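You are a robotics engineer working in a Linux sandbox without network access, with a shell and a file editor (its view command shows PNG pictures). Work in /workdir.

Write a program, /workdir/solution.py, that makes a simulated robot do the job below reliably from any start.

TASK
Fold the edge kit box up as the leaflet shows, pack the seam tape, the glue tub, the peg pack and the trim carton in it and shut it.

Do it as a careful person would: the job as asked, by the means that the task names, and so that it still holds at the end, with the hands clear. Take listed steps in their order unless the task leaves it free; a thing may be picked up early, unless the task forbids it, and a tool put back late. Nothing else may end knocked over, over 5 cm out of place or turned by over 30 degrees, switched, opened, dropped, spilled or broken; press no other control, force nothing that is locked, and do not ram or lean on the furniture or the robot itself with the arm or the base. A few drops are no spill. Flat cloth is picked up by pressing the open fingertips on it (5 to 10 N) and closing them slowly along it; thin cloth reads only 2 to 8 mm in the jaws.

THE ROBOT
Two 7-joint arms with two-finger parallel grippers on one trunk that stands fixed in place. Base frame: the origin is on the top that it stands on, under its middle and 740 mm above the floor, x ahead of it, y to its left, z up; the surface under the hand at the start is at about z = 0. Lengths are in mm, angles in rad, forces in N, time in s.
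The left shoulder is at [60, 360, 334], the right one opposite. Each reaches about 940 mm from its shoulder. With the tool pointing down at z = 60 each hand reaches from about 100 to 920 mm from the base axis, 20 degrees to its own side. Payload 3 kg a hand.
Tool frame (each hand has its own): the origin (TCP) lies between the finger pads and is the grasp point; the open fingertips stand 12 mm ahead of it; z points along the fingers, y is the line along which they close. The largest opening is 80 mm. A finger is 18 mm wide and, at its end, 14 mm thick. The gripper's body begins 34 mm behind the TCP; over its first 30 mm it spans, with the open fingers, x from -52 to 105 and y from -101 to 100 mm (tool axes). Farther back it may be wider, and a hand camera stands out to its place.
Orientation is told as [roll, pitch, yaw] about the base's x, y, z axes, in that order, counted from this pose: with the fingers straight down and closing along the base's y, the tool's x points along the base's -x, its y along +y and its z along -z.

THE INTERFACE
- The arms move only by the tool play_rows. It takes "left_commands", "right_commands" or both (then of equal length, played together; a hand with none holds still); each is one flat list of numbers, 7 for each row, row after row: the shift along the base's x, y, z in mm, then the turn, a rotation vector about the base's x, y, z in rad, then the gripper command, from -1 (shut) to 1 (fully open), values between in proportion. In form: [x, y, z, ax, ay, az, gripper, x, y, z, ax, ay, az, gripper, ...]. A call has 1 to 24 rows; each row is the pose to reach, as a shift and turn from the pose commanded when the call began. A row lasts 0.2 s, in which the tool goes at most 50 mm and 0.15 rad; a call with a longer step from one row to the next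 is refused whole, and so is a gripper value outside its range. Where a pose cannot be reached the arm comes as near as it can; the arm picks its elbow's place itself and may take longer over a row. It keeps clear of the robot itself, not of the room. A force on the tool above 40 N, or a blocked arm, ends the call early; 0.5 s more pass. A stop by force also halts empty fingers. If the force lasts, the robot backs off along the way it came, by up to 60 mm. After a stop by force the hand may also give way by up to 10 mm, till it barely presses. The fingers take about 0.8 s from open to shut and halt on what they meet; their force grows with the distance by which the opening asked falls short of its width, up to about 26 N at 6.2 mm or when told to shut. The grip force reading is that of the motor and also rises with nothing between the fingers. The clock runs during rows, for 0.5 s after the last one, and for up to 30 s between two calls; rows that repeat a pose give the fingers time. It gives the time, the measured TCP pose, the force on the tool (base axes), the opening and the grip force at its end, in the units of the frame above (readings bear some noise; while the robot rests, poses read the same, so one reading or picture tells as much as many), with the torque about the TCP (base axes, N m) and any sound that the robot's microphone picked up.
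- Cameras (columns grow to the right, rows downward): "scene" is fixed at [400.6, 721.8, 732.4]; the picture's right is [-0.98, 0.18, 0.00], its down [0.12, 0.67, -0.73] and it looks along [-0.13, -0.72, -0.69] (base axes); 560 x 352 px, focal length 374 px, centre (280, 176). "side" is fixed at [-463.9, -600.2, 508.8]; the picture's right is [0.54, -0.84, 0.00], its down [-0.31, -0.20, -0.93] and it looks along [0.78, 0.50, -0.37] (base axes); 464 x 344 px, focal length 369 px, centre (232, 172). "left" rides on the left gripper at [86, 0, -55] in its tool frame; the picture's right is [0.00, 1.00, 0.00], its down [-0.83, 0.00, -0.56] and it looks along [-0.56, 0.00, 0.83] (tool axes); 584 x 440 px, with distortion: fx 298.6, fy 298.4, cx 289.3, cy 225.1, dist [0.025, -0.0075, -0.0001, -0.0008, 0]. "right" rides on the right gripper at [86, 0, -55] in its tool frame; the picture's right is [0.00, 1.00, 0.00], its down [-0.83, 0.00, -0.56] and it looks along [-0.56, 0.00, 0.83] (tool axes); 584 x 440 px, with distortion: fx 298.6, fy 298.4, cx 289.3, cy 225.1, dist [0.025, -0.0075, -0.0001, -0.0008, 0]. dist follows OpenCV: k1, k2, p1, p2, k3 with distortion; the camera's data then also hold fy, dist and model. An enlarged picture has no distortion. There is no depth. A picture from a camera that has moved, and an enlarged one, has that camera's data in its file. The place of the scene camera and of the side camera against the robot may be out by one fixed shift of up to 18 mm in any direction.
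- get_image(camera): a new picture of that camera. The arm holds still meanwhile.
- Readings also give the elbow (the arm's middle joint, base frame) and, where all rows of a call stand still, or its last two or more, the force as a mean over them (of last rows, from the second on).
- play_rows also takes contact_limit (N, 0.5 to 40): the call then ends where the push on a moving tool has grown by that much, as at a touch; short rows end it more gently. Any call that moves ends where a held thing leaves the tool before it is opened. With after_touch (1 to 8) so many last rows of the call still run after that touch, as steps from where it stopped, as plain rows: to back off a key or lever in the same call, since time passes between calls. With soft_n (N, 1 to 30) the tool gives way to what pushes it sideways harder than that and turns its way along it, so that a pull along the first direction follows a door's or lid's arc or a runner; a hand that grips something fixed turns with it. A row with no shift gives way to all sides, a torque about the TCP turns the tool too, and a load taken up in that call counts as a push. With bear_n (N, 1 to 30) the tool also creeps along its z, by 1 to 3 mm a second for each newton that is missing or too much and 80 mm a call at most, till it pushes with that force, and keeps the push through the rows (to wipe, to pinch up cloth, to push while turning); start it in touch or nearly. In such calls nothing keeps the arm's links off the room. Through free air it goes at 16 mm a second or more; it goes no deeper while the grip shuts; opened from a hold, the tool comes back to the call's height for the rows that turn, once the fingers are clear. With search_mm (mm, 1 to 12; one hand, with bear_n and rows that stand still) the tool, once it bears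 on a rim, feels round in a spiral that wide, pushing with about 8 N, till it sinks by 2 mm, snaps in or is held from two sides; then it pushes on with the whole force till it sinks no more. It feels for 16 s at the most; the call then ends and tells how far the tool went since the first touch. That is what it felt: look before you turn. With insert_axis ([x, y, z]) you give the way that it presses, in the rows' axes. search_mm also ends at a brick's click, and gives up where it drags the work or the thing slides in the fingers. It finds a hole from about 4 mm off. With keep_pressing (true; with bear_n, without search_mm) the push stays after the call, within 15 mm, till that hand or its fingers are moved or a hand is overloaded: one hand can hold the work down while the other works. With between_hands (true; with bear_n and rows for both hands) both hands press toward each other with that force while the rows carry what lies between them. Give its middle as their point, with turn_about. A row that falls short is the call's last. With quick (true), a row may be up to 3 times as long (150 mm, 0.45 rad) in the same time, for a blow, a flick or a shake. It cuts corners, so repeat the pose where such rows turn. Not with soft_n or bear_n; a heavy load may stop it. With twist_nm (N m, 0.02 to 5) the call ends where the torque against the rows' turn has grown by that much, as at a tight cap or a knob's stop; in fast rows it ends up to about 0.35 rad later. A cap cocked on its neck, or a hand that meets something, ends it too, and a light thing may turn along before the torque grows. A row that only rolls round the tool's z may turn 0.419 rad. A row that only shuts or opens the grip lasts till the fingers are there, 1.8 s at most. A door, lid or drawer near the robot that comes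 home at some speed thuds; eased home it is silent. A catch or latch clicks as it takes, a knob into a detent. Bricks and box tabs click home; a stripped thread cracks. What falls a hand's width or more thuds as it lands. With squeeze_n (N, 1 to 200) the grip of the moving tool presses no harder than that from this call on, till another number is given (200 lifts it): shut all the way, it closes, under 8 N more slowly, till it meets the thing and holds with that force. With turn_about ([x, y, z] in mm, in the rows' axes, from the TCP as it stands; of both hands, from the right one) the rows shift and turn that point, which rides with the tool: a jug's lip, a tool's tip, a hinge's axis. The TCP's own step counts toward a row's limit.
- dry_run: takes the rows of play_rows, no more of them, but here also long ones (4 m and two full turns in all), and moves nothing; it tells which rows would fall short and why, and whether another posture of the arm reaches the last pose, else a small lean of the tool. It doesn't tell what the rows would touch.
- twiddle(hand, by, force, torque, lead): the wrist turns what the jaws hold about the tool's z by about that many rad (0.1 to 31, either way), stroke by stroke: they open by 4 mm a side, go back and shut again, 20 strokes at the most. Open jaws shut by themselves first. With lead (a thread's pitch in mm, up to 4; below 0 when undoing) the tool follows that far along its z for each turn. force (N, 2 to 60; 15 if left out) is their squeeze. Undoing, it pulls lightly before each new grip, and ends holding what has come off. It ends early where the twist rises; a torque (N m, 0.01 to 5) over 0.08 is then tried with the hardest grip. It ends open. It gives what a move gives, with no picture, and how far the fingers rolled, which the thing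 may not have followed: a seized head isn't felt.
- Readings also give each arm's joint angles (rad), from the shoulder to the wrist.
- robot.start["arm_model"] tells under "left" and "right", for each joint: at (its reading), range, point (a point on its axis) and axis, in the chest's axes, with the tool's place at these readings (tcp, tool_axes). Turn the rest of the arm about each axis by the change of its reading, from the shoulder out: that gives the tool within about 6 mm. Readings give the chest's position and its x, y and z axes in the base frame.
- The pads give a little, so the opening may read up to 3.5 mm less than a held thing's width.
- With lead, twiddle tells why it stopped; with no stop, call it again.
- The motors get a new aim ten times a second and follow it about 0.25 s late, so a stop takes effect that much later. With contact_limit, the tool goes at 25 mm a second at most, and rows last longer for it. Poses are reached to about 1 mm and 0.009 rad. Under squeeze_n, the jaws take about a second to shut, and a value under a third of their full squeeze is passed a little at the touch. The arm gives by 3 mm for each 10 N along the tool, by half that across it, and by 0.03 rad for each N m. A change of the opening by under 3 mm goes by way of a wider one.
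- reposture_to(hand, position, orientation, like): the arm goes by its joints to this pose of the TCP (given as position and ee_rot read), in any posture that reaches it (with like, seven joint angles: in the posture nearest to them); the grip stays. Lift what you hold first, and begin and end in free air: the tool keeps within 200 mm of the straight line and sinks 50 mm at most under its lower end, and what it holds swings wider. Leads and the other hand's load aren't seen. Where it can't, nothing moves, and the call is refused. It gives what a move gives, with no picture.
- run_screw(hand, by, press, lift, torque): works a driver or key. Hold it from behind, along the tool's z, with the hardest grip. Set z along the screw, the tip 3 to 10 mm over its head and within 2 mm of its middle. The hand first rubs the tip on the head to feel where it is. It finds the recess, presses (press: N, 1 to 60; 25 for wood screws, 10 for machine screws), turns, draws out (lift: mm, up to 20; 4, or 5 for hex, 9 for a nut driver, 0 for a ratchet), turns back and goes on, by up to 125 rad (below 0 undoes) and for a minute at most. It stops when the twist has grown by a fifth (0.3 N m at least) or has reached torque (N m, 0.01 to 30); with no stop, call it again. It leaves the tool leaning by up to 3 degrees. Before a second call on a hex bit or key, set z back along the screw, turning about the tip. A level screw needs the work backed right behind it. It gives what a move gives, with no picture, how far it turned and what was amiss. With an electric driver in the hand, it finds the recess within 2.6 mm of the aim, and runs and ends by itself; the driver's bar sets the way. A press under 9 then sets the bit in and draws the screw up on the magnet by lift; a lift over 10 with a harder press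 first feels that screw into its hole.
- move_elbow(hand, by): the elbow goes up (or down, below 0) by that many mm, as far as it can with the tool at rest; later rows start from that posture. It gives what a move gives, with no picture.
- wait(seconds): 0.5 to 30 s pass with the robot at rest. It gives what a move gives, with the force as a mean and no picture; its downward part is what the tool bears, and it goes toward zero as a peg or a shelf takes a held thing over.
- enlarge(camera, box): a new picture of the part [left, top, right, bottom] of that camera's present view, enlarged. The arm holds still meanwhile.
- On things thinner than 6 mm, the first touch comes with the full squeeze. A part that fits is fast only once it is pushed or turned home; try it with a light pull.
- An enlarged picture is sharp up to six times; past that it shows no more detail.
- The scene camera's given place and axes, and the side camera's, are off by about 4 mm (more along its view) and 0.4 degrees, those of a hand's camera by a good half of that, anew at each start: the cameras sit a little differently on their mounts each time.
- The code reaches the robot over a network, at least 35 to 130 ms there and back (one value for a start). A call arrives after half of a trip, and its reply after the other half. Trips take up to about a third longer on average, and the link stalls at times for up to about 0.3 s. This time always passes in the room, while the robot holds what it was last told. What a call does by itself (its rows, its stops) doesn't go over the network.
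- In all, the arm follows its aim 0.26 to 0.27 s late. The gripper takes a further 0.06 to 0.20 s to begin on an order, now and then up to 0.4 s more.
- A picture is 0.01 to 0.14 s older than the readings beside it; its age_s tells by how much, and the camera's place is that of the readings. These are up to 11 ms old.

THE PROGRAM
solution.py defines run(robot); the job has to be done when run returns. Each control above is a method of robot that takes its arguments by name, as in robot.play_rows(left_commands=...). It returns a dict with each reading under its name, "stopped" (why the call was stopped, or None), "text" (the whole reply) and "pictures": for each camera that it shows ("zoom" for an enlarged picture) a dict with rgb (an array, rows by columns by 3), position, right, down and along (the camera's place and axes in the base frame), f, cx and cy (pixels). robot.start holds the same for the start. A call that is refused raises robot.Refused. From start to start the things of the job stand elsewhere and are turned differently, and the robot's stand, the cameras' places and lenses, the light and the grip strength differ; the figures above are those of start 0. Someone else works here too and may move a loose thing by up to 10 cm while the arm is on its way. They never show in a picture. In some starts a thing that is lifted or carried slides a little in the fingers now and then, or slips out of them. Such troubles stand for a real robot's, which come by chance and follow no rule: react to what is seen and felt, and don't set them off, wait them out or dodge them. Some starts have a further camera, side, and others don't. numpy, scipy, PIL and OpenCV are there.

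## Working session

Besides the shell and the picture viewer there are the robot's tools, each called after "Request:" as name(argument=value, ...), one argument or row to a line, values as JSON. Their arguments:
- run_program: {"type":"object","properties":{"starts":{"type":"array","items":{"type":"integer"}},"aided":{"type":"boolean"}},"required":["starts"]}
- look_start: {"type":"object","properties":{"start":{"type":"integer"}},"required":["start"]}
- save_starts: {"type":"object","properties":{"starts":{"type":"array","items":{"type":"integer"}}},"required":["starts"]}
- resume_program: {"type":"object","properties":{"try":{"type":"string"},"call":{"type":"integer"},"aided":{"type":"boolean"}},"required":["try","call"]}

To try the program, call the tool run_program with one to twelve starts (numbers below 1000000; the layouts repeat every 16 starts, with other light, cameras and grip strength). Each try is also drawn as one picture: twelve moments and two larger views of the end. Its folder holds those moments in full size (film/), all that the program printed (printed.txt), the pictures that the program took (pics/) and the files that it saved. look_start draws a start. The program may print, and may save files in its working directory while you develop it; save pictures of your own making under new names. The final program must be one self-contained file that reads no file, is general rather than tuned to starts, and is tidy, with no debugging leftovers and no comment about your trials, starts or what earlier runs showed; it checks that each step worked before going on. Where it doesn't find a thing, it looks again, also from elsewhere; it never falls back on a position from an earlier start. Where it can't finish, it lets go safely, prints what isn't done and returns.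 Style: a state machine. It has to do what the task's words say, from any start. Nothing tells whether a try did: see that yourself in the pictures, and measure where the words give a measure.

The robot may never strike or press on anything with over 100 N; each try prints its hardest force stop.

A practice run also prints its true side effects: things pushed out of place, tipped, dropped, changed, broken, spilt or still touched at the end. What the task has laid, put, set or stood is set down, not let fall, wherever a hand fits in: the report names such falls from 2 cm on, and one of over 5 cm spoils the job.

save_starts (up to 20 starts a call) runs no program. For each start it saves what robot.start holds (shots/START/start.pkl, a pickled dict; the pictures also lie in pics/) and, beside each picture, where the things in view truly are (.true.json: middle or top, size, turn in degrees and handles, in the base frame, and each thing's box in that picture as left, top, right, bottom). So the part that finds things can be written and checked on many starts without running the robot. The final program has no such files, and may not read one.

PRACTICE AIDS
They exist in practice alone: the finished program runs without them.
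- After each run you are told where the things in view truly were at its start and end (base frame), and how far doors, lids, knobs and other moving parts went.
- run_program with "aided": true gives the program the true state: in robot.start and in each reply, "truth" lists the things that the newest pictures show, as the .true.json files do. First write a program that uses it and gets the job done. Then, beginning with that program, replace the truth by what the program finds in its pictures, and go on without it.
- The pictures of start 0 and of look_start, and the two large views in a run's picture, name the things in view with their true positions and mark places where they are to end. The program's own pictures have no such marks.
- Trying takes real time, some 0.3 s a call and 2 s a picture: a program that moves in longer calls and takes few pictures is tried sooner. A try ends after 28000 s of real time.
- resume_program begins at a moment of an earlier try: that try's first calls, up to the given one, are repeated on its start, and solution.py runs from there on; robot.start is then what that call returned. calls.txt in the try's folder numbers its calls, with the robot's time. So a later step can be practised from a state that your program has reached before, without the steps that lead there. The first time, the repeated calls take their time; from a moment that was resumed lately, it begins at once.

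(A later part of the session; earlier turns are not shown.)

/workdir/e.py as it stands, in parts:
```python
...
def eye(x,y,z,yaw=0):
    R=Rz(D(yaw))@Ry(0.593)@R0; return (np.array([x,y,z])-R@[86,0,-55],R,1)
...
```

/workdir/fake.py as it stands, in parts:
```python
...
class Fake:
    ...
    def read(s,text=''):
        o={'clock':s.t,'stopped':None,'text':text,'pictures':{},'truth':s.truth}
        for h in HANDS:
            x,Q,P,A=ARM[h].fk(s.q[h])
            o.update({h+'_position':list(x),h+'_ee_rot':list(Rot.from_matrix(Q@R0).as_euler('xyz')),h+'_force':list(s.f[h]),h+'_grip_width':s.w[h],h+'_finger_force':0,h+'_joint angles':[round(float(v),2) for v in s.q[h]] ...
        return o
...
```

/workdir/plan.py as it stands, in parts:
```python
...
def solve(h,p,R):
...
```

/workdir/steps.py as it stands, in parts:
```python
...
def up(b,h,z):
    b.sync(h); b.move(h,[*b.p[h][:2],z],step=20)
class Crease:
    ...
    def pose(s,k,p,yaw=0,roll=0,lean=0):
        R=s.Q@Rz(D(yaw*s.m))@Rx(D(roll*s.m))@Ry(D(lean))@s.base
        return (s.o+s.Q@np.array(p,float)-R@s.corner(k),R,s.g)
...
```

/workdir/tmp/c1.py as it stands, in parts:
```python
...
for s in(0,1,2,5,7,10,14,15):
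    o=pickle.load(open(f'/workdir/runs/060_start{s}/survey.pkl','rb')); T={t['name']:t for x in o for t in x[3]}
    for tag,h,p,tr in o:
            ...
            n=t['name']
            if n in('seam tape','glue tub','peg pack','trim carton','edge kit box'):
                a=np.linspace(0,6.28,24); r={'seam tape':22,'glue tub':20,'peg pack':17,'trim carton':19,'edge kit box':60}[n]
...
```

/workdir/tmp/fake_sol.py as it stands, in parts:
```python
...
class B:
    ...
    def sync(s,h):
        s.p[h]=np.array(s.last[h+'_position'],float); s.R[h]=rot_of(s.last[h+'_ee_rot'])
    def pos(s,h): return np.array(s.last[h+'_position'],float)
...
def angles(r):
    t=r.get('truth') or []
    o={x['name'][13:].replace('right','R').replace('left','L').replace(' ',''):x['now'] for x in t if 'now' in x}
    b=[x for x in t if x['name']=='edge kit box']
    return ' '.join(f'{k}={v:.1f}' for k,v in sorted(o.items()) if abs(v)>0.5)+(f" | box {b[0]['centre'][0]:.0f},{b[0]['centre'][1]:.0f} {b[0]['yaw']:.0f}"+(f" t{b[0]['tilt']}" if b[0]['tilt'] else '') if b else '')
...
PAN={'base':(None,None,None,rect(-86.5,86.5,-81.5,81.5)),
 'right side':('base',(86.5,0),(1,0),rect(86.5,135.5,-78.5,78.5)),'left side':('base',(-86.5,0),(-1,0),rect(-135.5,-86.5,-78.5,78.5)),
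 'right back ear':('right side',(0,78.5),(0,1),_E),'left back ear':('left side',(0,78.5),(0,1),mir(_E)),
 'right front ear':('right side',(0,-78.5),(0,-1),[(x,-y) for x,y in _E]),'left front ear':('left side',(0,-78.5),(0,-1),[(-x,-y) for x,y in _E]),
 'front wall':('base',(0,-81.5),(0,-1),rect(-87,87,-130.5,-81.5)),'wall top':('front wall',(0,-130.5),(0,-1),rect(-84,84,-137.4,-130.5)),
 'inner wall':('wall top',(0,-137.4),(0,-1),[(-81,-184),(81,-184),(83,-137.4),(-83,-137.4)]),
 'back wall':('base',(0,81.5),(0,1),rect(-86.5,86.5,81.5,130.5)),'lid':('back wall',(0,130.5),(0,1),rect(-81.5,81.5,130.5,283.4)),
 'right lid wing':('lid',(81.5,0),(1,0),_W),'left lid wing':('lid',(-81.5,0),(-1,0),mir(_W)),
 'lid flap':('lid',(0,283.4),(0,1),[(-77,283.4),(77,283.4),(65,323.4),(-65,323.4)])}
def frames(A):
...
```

View /workdir/tmp/v.png

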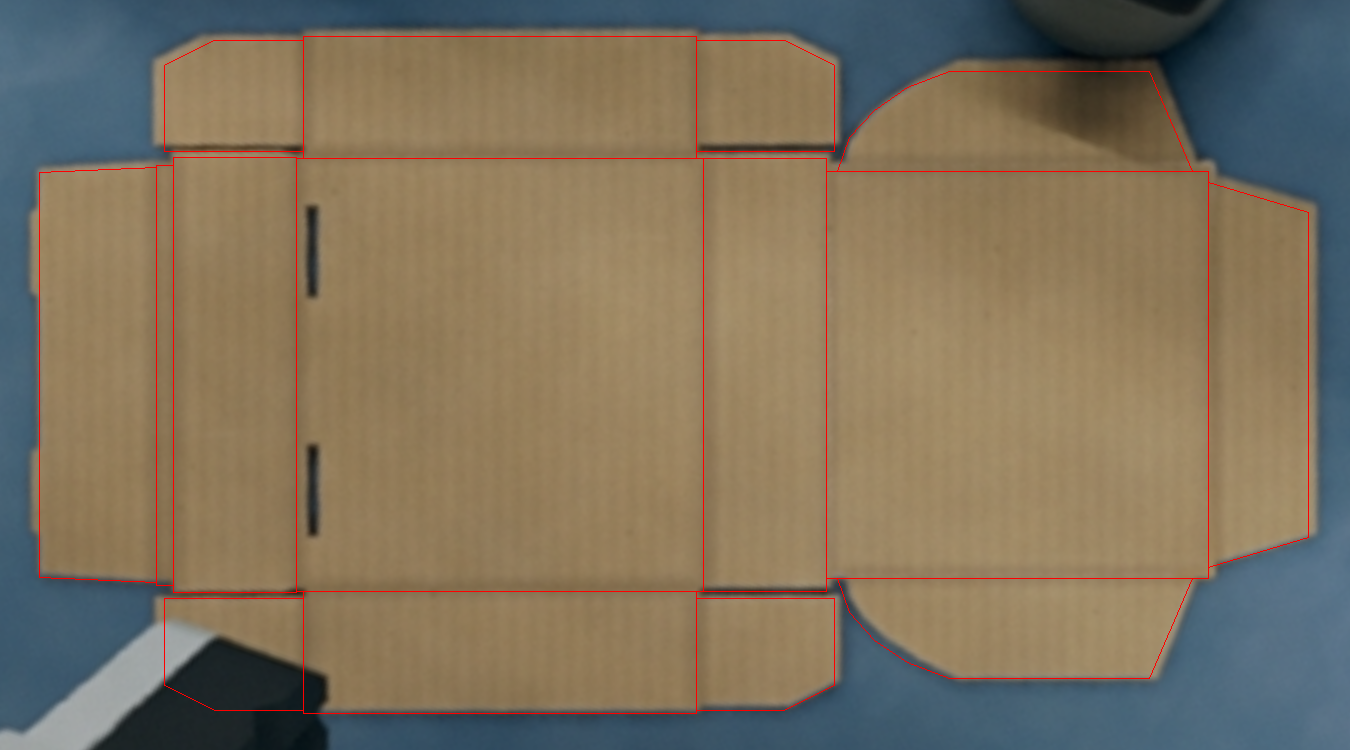

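```bash
mkdir -p /workdir/src && cd /workdir/src && cat > 10_geometry.py <<'EOF'
"""Fold the edge kit box, pack four things in it and shut it.

Lengths are in mm and angles in degrees. The box frame has its origin on the table under the middle of the
box's floor, with y toward the lid and z up.
"""
import math
from collections import namedtuple

import cv2
import numpy as np
from scipy.spatial.transform import Rotation


class Trouble(Exception):
    """A step did not work."""


# ---------------------------------------------------------------- geometry

HANDS = ('left', 'right')
TOOL_DOWN = np.diag([-1.0, 1.0, -1.0])
DOWN = np.array([0.0, 0.0, -1.0])
TIP = 12.0            # the fingertips stand this far ahead of the TCP
FINGER_HALF = 8.5     # half the width of a fingertip
FINGER_THICK = 12.3
CAMERA = np.array([86.0, 0.0, -55.0])
CAMERA_TILT = 34.0

Pose = namedtuple('Pose', 'p R opening', defaults=[None])


def cos(angle):
    return math.cos(math.radians(angle))


def sin(angle):
    return math.sin(math.radians(angle))


def heading(angle):
    return np.array([cos(angle), sin(angle)])


def wrap(angle, middle=0.0, period=360.0):
    return (angle - middle + period / 2) % period - period / 2 + middle


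def turn(axis, angle):
    return cv2.Rodrigues(np.asarray(axis, float) * math.radians(angle))[0]


def turn_z(angle):
    return turn((0, 0, 1), angle)


def rotvec(R):
    return Rotation.from_matrix(R).as_rotvec()


def yaw_of(R):
    return math.degrees(math.atan2(-R[1, 0], -R[0, 0]))


def moved(pose, shift, opening=None):
    return Pose(pose.p + shift, pose.R, pose.opening if opening is None else opening)


def raised(pose, height, opening=None):
    return moved(pose, -height * DOWN, opening)


class Frame:
    """A place and a heading on the table."""

    def __init__(self, x=0.0, y=0.0, yaw=0.0):
        self.o, self.yaw, self.Q = np.array([x, y, 0.0]), yaw, turn_z(yaw)

    def point(self, p):
        return np.asarray(p, float) @ self.Q.T + self.o

    def local(self, p):
        return (np.asarray(p, float) - self.o) @ self.Q

    def child(self, x, y, yaw=0.0):
        return Frame(*self.point((x, y, 0))[:2], self.yaw + yaw)

    def tool(self, yaw, lean=0.0, toward=0.0):
        """Fingers down, turned by yaw, with the wrist leaning toward the given heading."""
        return self.Q @ turn((-sin(toward), cos(toward), 0), lean) @ turn_z(yaw) @ TOOL_DOWN

    def put(self, p, R, opening=None, at=(0.0, 0.0, TIP)):
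        """The pose that brings the tool's point `at` to p."""
        return Pose(self.point(p) - R @ np.asarray(at, float), R, opening)


BASE = Frame()


def rectangle(x0, x1, y0, y1):
    return [(x0, y0), (x1, y0), (x1, y1), (x0, y1)]


def box_panels():
    """name: (parent, a point of the hinge, the outward direction, the outline in the flat blank)"""
    ear = [(89.5, 78.5), (134, 78.5), (134, 115), (124.5, 135), (89.5, 135)]
    wing = [(81.5, 135), (95, 140), (106, 150), (115, 163), (121.5, 180), (121.5, 260), (81.5, 277)]
    panels = {
        'floor': (None, None, None, rectangle(-86.5, 86.5, -81.5, 81.5)),
        'front wall': ('floor', (0, -81.5), (0, -1), rectangle(-86.5, 86.5, -130.5, -81.5)),
        'wall top': ('front wall', (0, -130.5), (0, -1), rectangle(-84, 84, -137.4, -130.5)),
        'inner wall': ('wall top', (0, -137.4), (0, -1), [(-81, -184), (81, -184), (83, -137.4), (-83, -137.4)]),
        'back wall': ('floor', (0, 81.5), (0, 1), rectangle(-86.5, 86.5, 81.5, 130.5)),
        'lid': ('back wall', (0, 130.5), (0, 1), rectangle(-81.5, 81.5, 130.5, 283.4)),
        'flap': ('lid', (0, 283.4), (0, 1), [(-77, 283.4), (77, 283.4), (65, 323.4), (-65, 323.4)]),
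    }
    for side, s in (('left', -1), ('right', 1)):
        panels[side + ' side'] = ('floor', (86.5 * s, 0), (s, 0), rectangle(86.5 * s, 135.5 * s, -78.5, 78.5))
        panels[side + ' wing'] = ('lid', (81.5 * s, 0), (s, 0), [(s * x, y) for x, y in wing])
        for end, t in (('front', -1), ('back', 1)):
            panels[f'{side} {end} ear'] = (side + ' side', (0, 78.5 * t), (0, t), [(s * x, t * y) for x, y in ear])
    return panels


PANELS = box_panels()
CARD = 3.0


def panel_frames(folds):
    """Each panel's turn and shift in the box frame, for the given fold angles."""
    frames = {}
    for name, (parent, hinge, out, _) in PANELS.items():
        if parent is None:
            frames[name] = (np.eye(3), np.zeros(3))
        else:
            pivot, Q = np.array([*hinge, CARD / 2]), turn((out[1], -out[0], 0), folds.get(name, 0.0))
            R, t = frames[parent]
            frames[name] = (R @ Q, t + R @ (pivot - Q @ pivot))
    return frames


def plates(folds):
    """The corners of every panel, on both its faces, in the box frame."""
    return [np.array([(x, y, z) for z in (0, CARD) for x, y in PANELS[name][3]]) @ R.T + t
            for name, (R, t) in panel_frames(folds).items()]


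def rim_samples(spacing=7.0):
    """Points along every panel's rim: the panel's number, the point and the rim's direction."""
    rows = []
    for k, (_, _, _, outline) in enumerate(PANELS.values()):
        corners = np.array(outline, float)
        for a, b in zip(corners, np.roll(corners, -1, axis=0)):
            length = np.linalg.norm(b - a)
            n = int(length / spacing)
            rows += [(k, *(a + (b - a) * (i + 1) / (n + 1)), z, *(b - a) / length, 0)
                     for i in range(n) for z in (0, CARD)]
    rows = np.array(rows)
    return rows[:, 0].astype(int), rows[:, 1:4], rows[:, 4:]


RIM_PANEL, RIM_POINT, RIM_WAY = rim_samples()


def rims(box, folds):
    """The rim samples and their directions in the base frame."""
    R, t = (np.array(part)[RIM_PANEL] for part in zip(*panel_frames(folds).values()))
    return box.point(np.einsum('nij,nj->ni', R, RIM_POINT) + t), np.einsum('nij,nj->ni', R, RIM_WAY) @ box.Q.T


EOF
cat > 20_vision.py <<'EOF'
# ---------------------------------------------------------------- vision

def sample(image, uv, outside=0.0):
    """Bilinear look-up at the pixel places uv, an array of rows by columns by 2."""
    uv = (uv - 0.5).astype(np.float32)
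    return cv2.remap(image, uv[..., 0], uv[..., 1], cv2.INTER_LINEAR, borderValue=(outside,) * 3)


class View:
    """A hand camera's picture. `seat` is that camera's mounting error: a shift in mm, then a turn in degrees."""

    def __init__(self, picture, seat):
        self.seat = seat
        self.origin = np.array(picture['position'], float)
        self.axes = np.array([picture[k] for k in ('right', 'down', 'along')], float)
        self.axes = Rotation.from_matrix(self.axes).as_matrix()
        self.focal = np.array([picture['f'], picture.get('fy', picture['f'])])
        self.centre = np.array([picture['cx'], picture['cy']])
        self.dist = picture.get('dist', np.zeros(5))
        self.rgb = cv2.GaussianBlur(picture['rgb'].astype(np.float32), (0, 0), 0.7)
        red, green, blue = cv2.split(self.rgb)
        self.warmth = red - blue
        self.tint = self.warmth / (red + green + blue + 30)
        self.hue, self.saturation, self.value = cv2.split(cv2.cvtColor(self.rgb / 255, cv2.COLOR_RGB2HSV))
        self.table = self.coloured(204, 17, 0.12)
        self.card = self.coloured(36, 13, 0.2)

    def coloured(self, hue, spread, saturation):
        near = np.abs(wrap(self.hue - hue)) < spread
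        return (near & (self.saturation > saturation) & (self.value > 0.08)).astype(np.float32)

    def project(self, points):
        q = ((points - self.origin) @ self.axes.T - self.seat[:3]) @ turn(self.seat[3:], 1.0)
        x, y = (np.clip(q[..., k] / np.maximum(q[..., 2], 1.0), -1.6, 1.6) for k in (0, 1))
        k1, k2, p1, p2, k3 = self.dist
        r2 = x * x + y * y
        gain = 1 + r2 * (k1 + r2 * (k2 + r2 * k3))
        bent = (x * gain + 2 * p1 * x * y + p2 * (r2 + 2 * x * x), y * gain + p1 * (r2 + 2 * y * y) + 2 * p2 * x * y)
        return np.stack(bent, -1) * self.focal + self.centre

    def silhouette(self, bodies, zoom=1):
        """The mask of convex bodies, each given by its corners."""
        mask = np.zeros(np.multiply(self.hue.shape, zoom), np.uint8)
        for corners in bodies:
            hull = cv2.convexHull(np.int32((self.project(corners) * zoom - 0.5) * 16))
            cv2.fillConvexPoly(mask, hull, 1, shift=4)
        return mask

    def edges(self, box, folds, reach):
        """Seek the card's edge against the table within `reach` pixels of the box's expected outline.

        Gives the rim samples at which it is found, the normals there and the places found, and all rim samples
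        at which it should show.
        """
        points, ways = rims(box, folds)
        uv = self.project(points)
        along = self.project(points + ways) - uv
        normal = along[:, ::-1] * (1, -1) / (np.linalg.norm(along, axis=1, keepdims=True) + 1e-9)
        mask = self.silhouette([box.point(plate) for plate in plates(folds)], zoom=4)
        steps = np.array([-4, -2, -0.5, 0.5, 2, 4])
        covered = sample(mask, 4 * (uv[:, None] + steps[:, None] * normal[:, None]), 1) > 0
        ahead = ~covered[:, 3:].any(1) & covered[:, :3].all(1)
        behind = ~covered[:, :3].any(1) & covered[:, 3:].all(1)
        normal[behind] *= -1
        index = np.flatnonzero(ahead | behind)
        if not len(index):
            return index, normal[index], uv[index], index
        uv, normal = uv[index], normal[index]
        steps = np.arange(-reach - 3, reach + 3.1, 0.5)
        line = uv[:, None] + steps[:, None] * normal[:, None]
        warmth, tint = sample(self.warmth, line), sample(self.tint, line)
        table, card = sample(self.table, line), sample(self.card, line)
        drop = (warmth[:, 4:-8] - warmth[:, 8:-4]) * (card[:, :-12] > 0.5) * (tint[:, 12:] < -0.02)
        best, row = drop.argmax(1), np.arange(len(index))
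        window = warmth[row[:, None], best[:, None] + np.arange(2, 11)]
        share = (window - window[:, -1:]) / np.maximum(window[:, :1] - window[:, -1:], 1e-3)
        offset = steps[best + 2] + 0.5 * np.clip(share, 0, 1).sum(1) - 0.25 - EDGE_BLOOM
        found = drop[row, best] > 8
        in_sight = (table + card)[:, [2 * reach, 2 * reach + 12]].min(1) > 0.5
        return index[found], normal[found], (uv + offset[:, None] * normal)[found], index[found | in_sight]


EDGE_BLOOM = 0.0   # the bright card looks larger than it is by this many pixels
Fit = namedtuple('Fit', 'box folds matched share')


def fit_box(views, box, folds, free=(), seats=(), reaches=(14, 8, 4, 3, 3)):
    """Fit the box's place, the free fold angles and the given camera seats to the card's outline."""
    def unpack(x):
        for k, seat in enumerate(seats):
            seat[:] = x[3 + len(free) + 6 * k:][:6]
        return Frame(*x[:3]), {**folds, **dict(zip(free, x[3:]))}

    def misses(x, seen):
        points = rims(*unpack(x))[0]
        return np.concatenate([((view.project(points[index]) - uv) * normal).sum(1)
                               for view, (index, normal, uv, _) in zip(views, seen)])

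    prior = np.array([*box.o[:2], box.yaw] + [folds.get(name, 0.0) for name in free] + [0.0] * 6 * len(seats))
    spread = np.array([30, 30, 10] + [8] * len(free) + [1, 1, 2, 0.1, 0.1, 0.1] * len(seats))
    x = prior.copy()
    for reach in reaches:
        seen = [view.edges(*unpack(x), reach) for view in views]
        miss = misses(x, seen)
        slope = np.stack([(misses(x + step, seen) - miss) / 0.05 for step in 0.05 * np.eye(len(x))], 1)
        change = np.zeros(len(x))
        for scale in np.geomspace(reach, reach / 4, 5):
            weighted = slope.T / (1 + ((miss + slope @ change) / scale) ** 2)
            change = -np.linalg.solve(weighted @ slope + np.diag(spread ** -2.0),
                                      weighted @ miss + (x - prior) / spread ** 2)
        x += change
    matched = int((np.abs(misses(x, seen)) < 1.3).sum())
    return Fit(*unpack(x), matched, matched / max(1, sum(len(s[3]) for s in seen)))


class TableMap:
    """A grid on the table onto which the pictures are laid."""
    CELL = 4.0
    CORNER = np.array([-120.0, -860.0])
    SHAPE = (210, 380)

    @classmethod
    def places(cls, height=0.0):
        grid = np.stack(np.indices(cls.SHAPE), -1) * cls.CELL + cls.CORNER
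        return np.dstack([grid, np.full(cls.SHAPE, height)])

    @classmethod
    def layers(cls, views, pick, height=0.0):
        places = cls.places(height)
        return np.array([sample(pick(view), view.project(places)) for view in views])

    @classmethod
    def at(cls, layer, points):
        cell = np.clip(np.round((points[..., :2] - cls.CORNER) / cls.CELL), 0, np.subtract(cls.SHAPE, 1)).astype(int)
        return layer[cell[..., 0], cell[..., 1]]


def search_box(views, folds):
    """The rough place at which the box's footprint best covers the card that is seen."""
    evidence = np.clip(TableMap.layers(views, lambda view: view.card - 2 * view.table).sum(0), -1, 1)
    radius, best = 90, (-np.inf, None)
    for yaw in range(-180, 180, 5):
        print_ = np.zeros((2 * radius + 1,) * 2, np.uint8)
        for plate in plates(folds):
            cells = (plate @ turn_z(yaw).T)[:, 1::-1] / TableMap.CELL + radius
            cv2.fillConvexPoly(print_, cv2.convexHull(np.int32(np.round(cells))), 1)
        kernel = 2.0 * print_ - cv2.dilate(print_, np.ones((11, 11), np.uint8))
        score = cv2.filter2D(evidence, -1, kernel.astype(np.float32), borderType=cv2.BORDER_CONSTANT)
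        if score.max() > best[0]:
            cell = np.unravel_index(score.argmax(), score.shape)
            best = (score.max(), Frame(*(TableMap.CORNER + np.multiply(cell, TableMap.CELL)), yaw))
    return best[1]


EOF
cd /workdir && cat > tmp/v1.py <<'EOF'
import pickle,time,sys
exec(open('/workdir/src/10_geometry.py').read()); exec(open('/workdir/src/20_vision.py').read())
np.set_printoptions(precision=2,suppress=True,linewidth=200)
def truth_box(tr):
    C={'right side':(111,0),'left side':(-111,0),'front wall':(0,-106),'back wall':(0,106),'lid':(0,207),'wall top':(0,-134),'lid flap':(0,303.4),'':(0,0)}
    a=[];w=[]
    for x in {t['name']:t for t in tr}.values():
        if x['name'].startswith('edge kit box') and x['name'][13:] in C: a.append(C[x['name'][13:]]); w.append(x['centre'][:2])
    a=np.array(a,float); w=np.array(w,float); a0=a-a.mean(0); w0=w-w.mean(0)
    yaw=math.degrees(math.atan2((a0[:,0]*w0[:,1]-a0[:,1]*w0[:,0]).sum(),(a0*w0).sum())); return Frame(*(w.mean(0)-turn_z(yaw)[:2,:2]@a.mean(0)),yaw)
def load(s):
    o=pickle.load(open(f'/workdir/runs/060_start{s}/survey.pkl','rb')); seats={h:np.zeros(6) for h in HANDS}
    return [View(p,seats[h]) for t,h,p,_ in o],seats,[t for x in o for t in x[3]]
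if __name__=='__main__':
  E={}
  for s in(0,1,2,5,7,10,14,15):
    t=time.time(); V,seats,tr=load(s); T=truth_box(tr)
    B=search_box(V,{}); t1=time.time()-t
    f=fit_box(V,B,{},seats=list(seats.values()))
    print(s,'coarse',T.local(B.o)[:2],round(B.yaw-T.yaw,1),'fine',T.local(f.box.o)[:2],round(f.box.yaw-T.yaw,2),f.matched,round(f.share,2),*seats.values(),round(t1,1),round(time.time()-t,1))
    pts,ways=rims(f.box,{})
    for v in V:
        i,n,uv,_=v.edges(f.box,{},3); r=((uv-v.project(pts[i]))*n).sum(1)
        out=np.cross(ways[i],[0,0,1]); k=((v.project(pts[i]+out)-v.project(pts[i]))*n).sum(1)
        for a,b,c in zip(i,r,k): E.setdefault((list(PANELS)[RIM_PANEL[a]],tuple(np.round(RIM_WAY[a][:2],2).tolist())),[]).append((b,abs(c)))
  for k,v in E.items():
    v=np.array(v)
    if len(v)>60: print(k,len(v),f'px {np.median(v[:,0]):.2f} mm {np.median(v[:,0]/v[:,1]):.2f} sd {np.std(v[:,0]):.2f}')
EOF
python3 tmp/v1.py
```

```text
0 coarse [-0.12 -1.2 ] -1.9 fine [-0.12 -0.92] 0.12 1004 0.82 [-0.6  -1.1   4.69 -0.09  0.16 -0.04] [-0.7  -1.14  1.69  0.14  0.01  0.15] 0.6 0.8
1 coarse [-2.09 -0.52] 0.9 fine [-0.64  0.08] -0.03 1226 0.89 [ 1.12 -2.67 -0.56  0.19  0.02 -0.1 ] [-0.12  0.48  3.   -0.09 -0.04  0.11] 0.6 0.8
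2 coarse [ 1.44 -0.26] -0.4 fine [-0.61 -2.05] -0.04 1060 0.85 [-1.42 -1.65 -0.58 -0.05 -0.1  -0.01] [ 1.62 -0.56 -1.89 -0.04 -0.03  0.06] 0.6 0.8
5 coarse [3.69 3.03] 2.6 fine [-0.58 -1.24] -0.01 1037 0.84 [ 1.59 -3.11  8.65 -0.06 -0.08  0.01] [-1.8  -3.5  -6.71  0.35 -0.18  0.04] 0.5 0.7
7 coarse [0.65 2.15] -1.3 fine [-0.31 -0.13] 0.03 937 0.81 [ 0.17 -2.98  1.78  0.   -0.16 -0.06] [ 0.71 -0.49 -4.5   0.12  0.02 -0.  ] 0.5 0.6
10 coarse [ 1.18 -0.25] 1.8 fine [-0.53 -2.37] -0.09 942 0.82 [ 0.96 -3.8   0.48 -0.04 -0.05 -0.  ] [ 0.39  0.43  1.19  0.06 -0.01 -0.05] 0.5 0.7
14 coarse [-2.18 -3.51] 2.0 fine [-0.57 -0.59] -0.06 1025 0.79 [ 2.55 -1.46  5.18 -0.08  0.04 -0.1 ] [0.81 0.4  1.38 0.09 0.08 0.07] 0.5 0.7
15 coarse [2.06 1.79] 0.6 fine [-0.83 -1.07] 0.04 1051 0.84 [ 0.28  0.38  2.09  0.   -0.08 -0.04] [ 0.85 -0.73  2.17  0.06 -0.01  0.04] 0.5 0.7
('inner wall', (1.0, 0.0)) 1363 px 0.08 mm 0.12 sd 1.12
('inner wall', (0.04, 1.0)) 445 px 0.17 mm 0.24 sd 0.39
('right side', (0.0, 1.0)) 1435 px -0.03 mm -0.04 sd 0.44
('right front ear', (0.0, -1.0)) 349 px -0.34 mm -0.47 sd 0.44
('right front ear', (-0.43, -0.9)) 192 px 0.09 mm 0.12 sd 0.66
('right front ear', (-1.0, 0.0)) 346 px 1.49 mm 2.07 sd 0.68
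('inner wall', (0.04, -1.0)) 338 px 0.12 mm 0.16 sd 0.33
('flap', (-0.29, 0.96)) 154 px 0.02 mm 0.04 sd 0.45
('flap', (-1.0, 0.0)) 353 px 0.45 mm 0.65 sd 0.59
('left side', (0.0, 1.0)) 1033 px 0.03 mm 0.04 sd 0.33
('left wing', (-0.74, 0.67)) 67 px -1.01 mm -1.37 sd 0.62
('left wing', (-0.57, 0.82)) 79 px -1.07 mm -1.56 sd 0.51
('left wing', (-0.36, 0.93)) 68 px -0.47 mm -0.68 sd 0.78
('left wing', (0.0, 1.0)) 306 px 0.98 mm 1.41 sd 0.55
('left wing', (0.92, 0.39)) 122 px 0.58 mm 0.84 sd 0.55
('left front ear', (0.0, -1.0)) 270 px -0.30 mm -0.39 sd 0.22
('left front ear', (0.43, -0.9)) 164 px 0.37 mm 0.53 sd 0.35
('left front ear', (1.0, 0.0)) 304 px 1.52 mm 2.19 sd 0.60
('left back ear', (0.0, 1.0)) 213 px -0.14 mm -0.20 sd 0.37
('left back ear', (0.43, 0.9)) 88 px -0.18 mm -0.33 sd 0.32
('left back ear', (1.0, 0.0)) 162 px 0.31 mm 0.29 sd 0.50
('right wing', (0.74, 0.67)) 97 px -1.43 mm -1.63 sd 0.56
('right wing', (0.57, 0.82)) 124 px -1.45 mm -2.06 sd 0.60
('right wing', (0.36, 0.93)) 127 px -0.58 mm -0.85 sd 0.60
('right wing', (0.0, 1.0)) 553 px 0.90 mm 1.34 sd 0.65
('right wing', (-0.92, 0.39)) 189 px 0.58 mm 1.22 sd 0.64
('right back ear', (0.0, 1.0)) 304 px -0.45 mm -0.65 sd 0.42
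('right back ear', (-0.43, 0.9)) 155 px -0.50 mm -0.70 sd 0.42
('right back ear', (-1.0, 0.0)) 216 px 0.38 mm 0.32 sd 0.52
('flap', (-0.29, -0.96)) 80 px 0.48 mm 0.72 sd 0.48
```

```bash
cd /workdir; ls; ls src
```

```text
L.sh
L2.sh
armsim.py
base.py
e.py
e1.py
e2.py
fake.py
fk.sh
kin.py
lib_img.py
mk.sh
mont.py
opt.py
pics
plan.py
runs
shots
solution.py
src
start0
steps.py
tmp
10_geometry.py
20_vision.py
```

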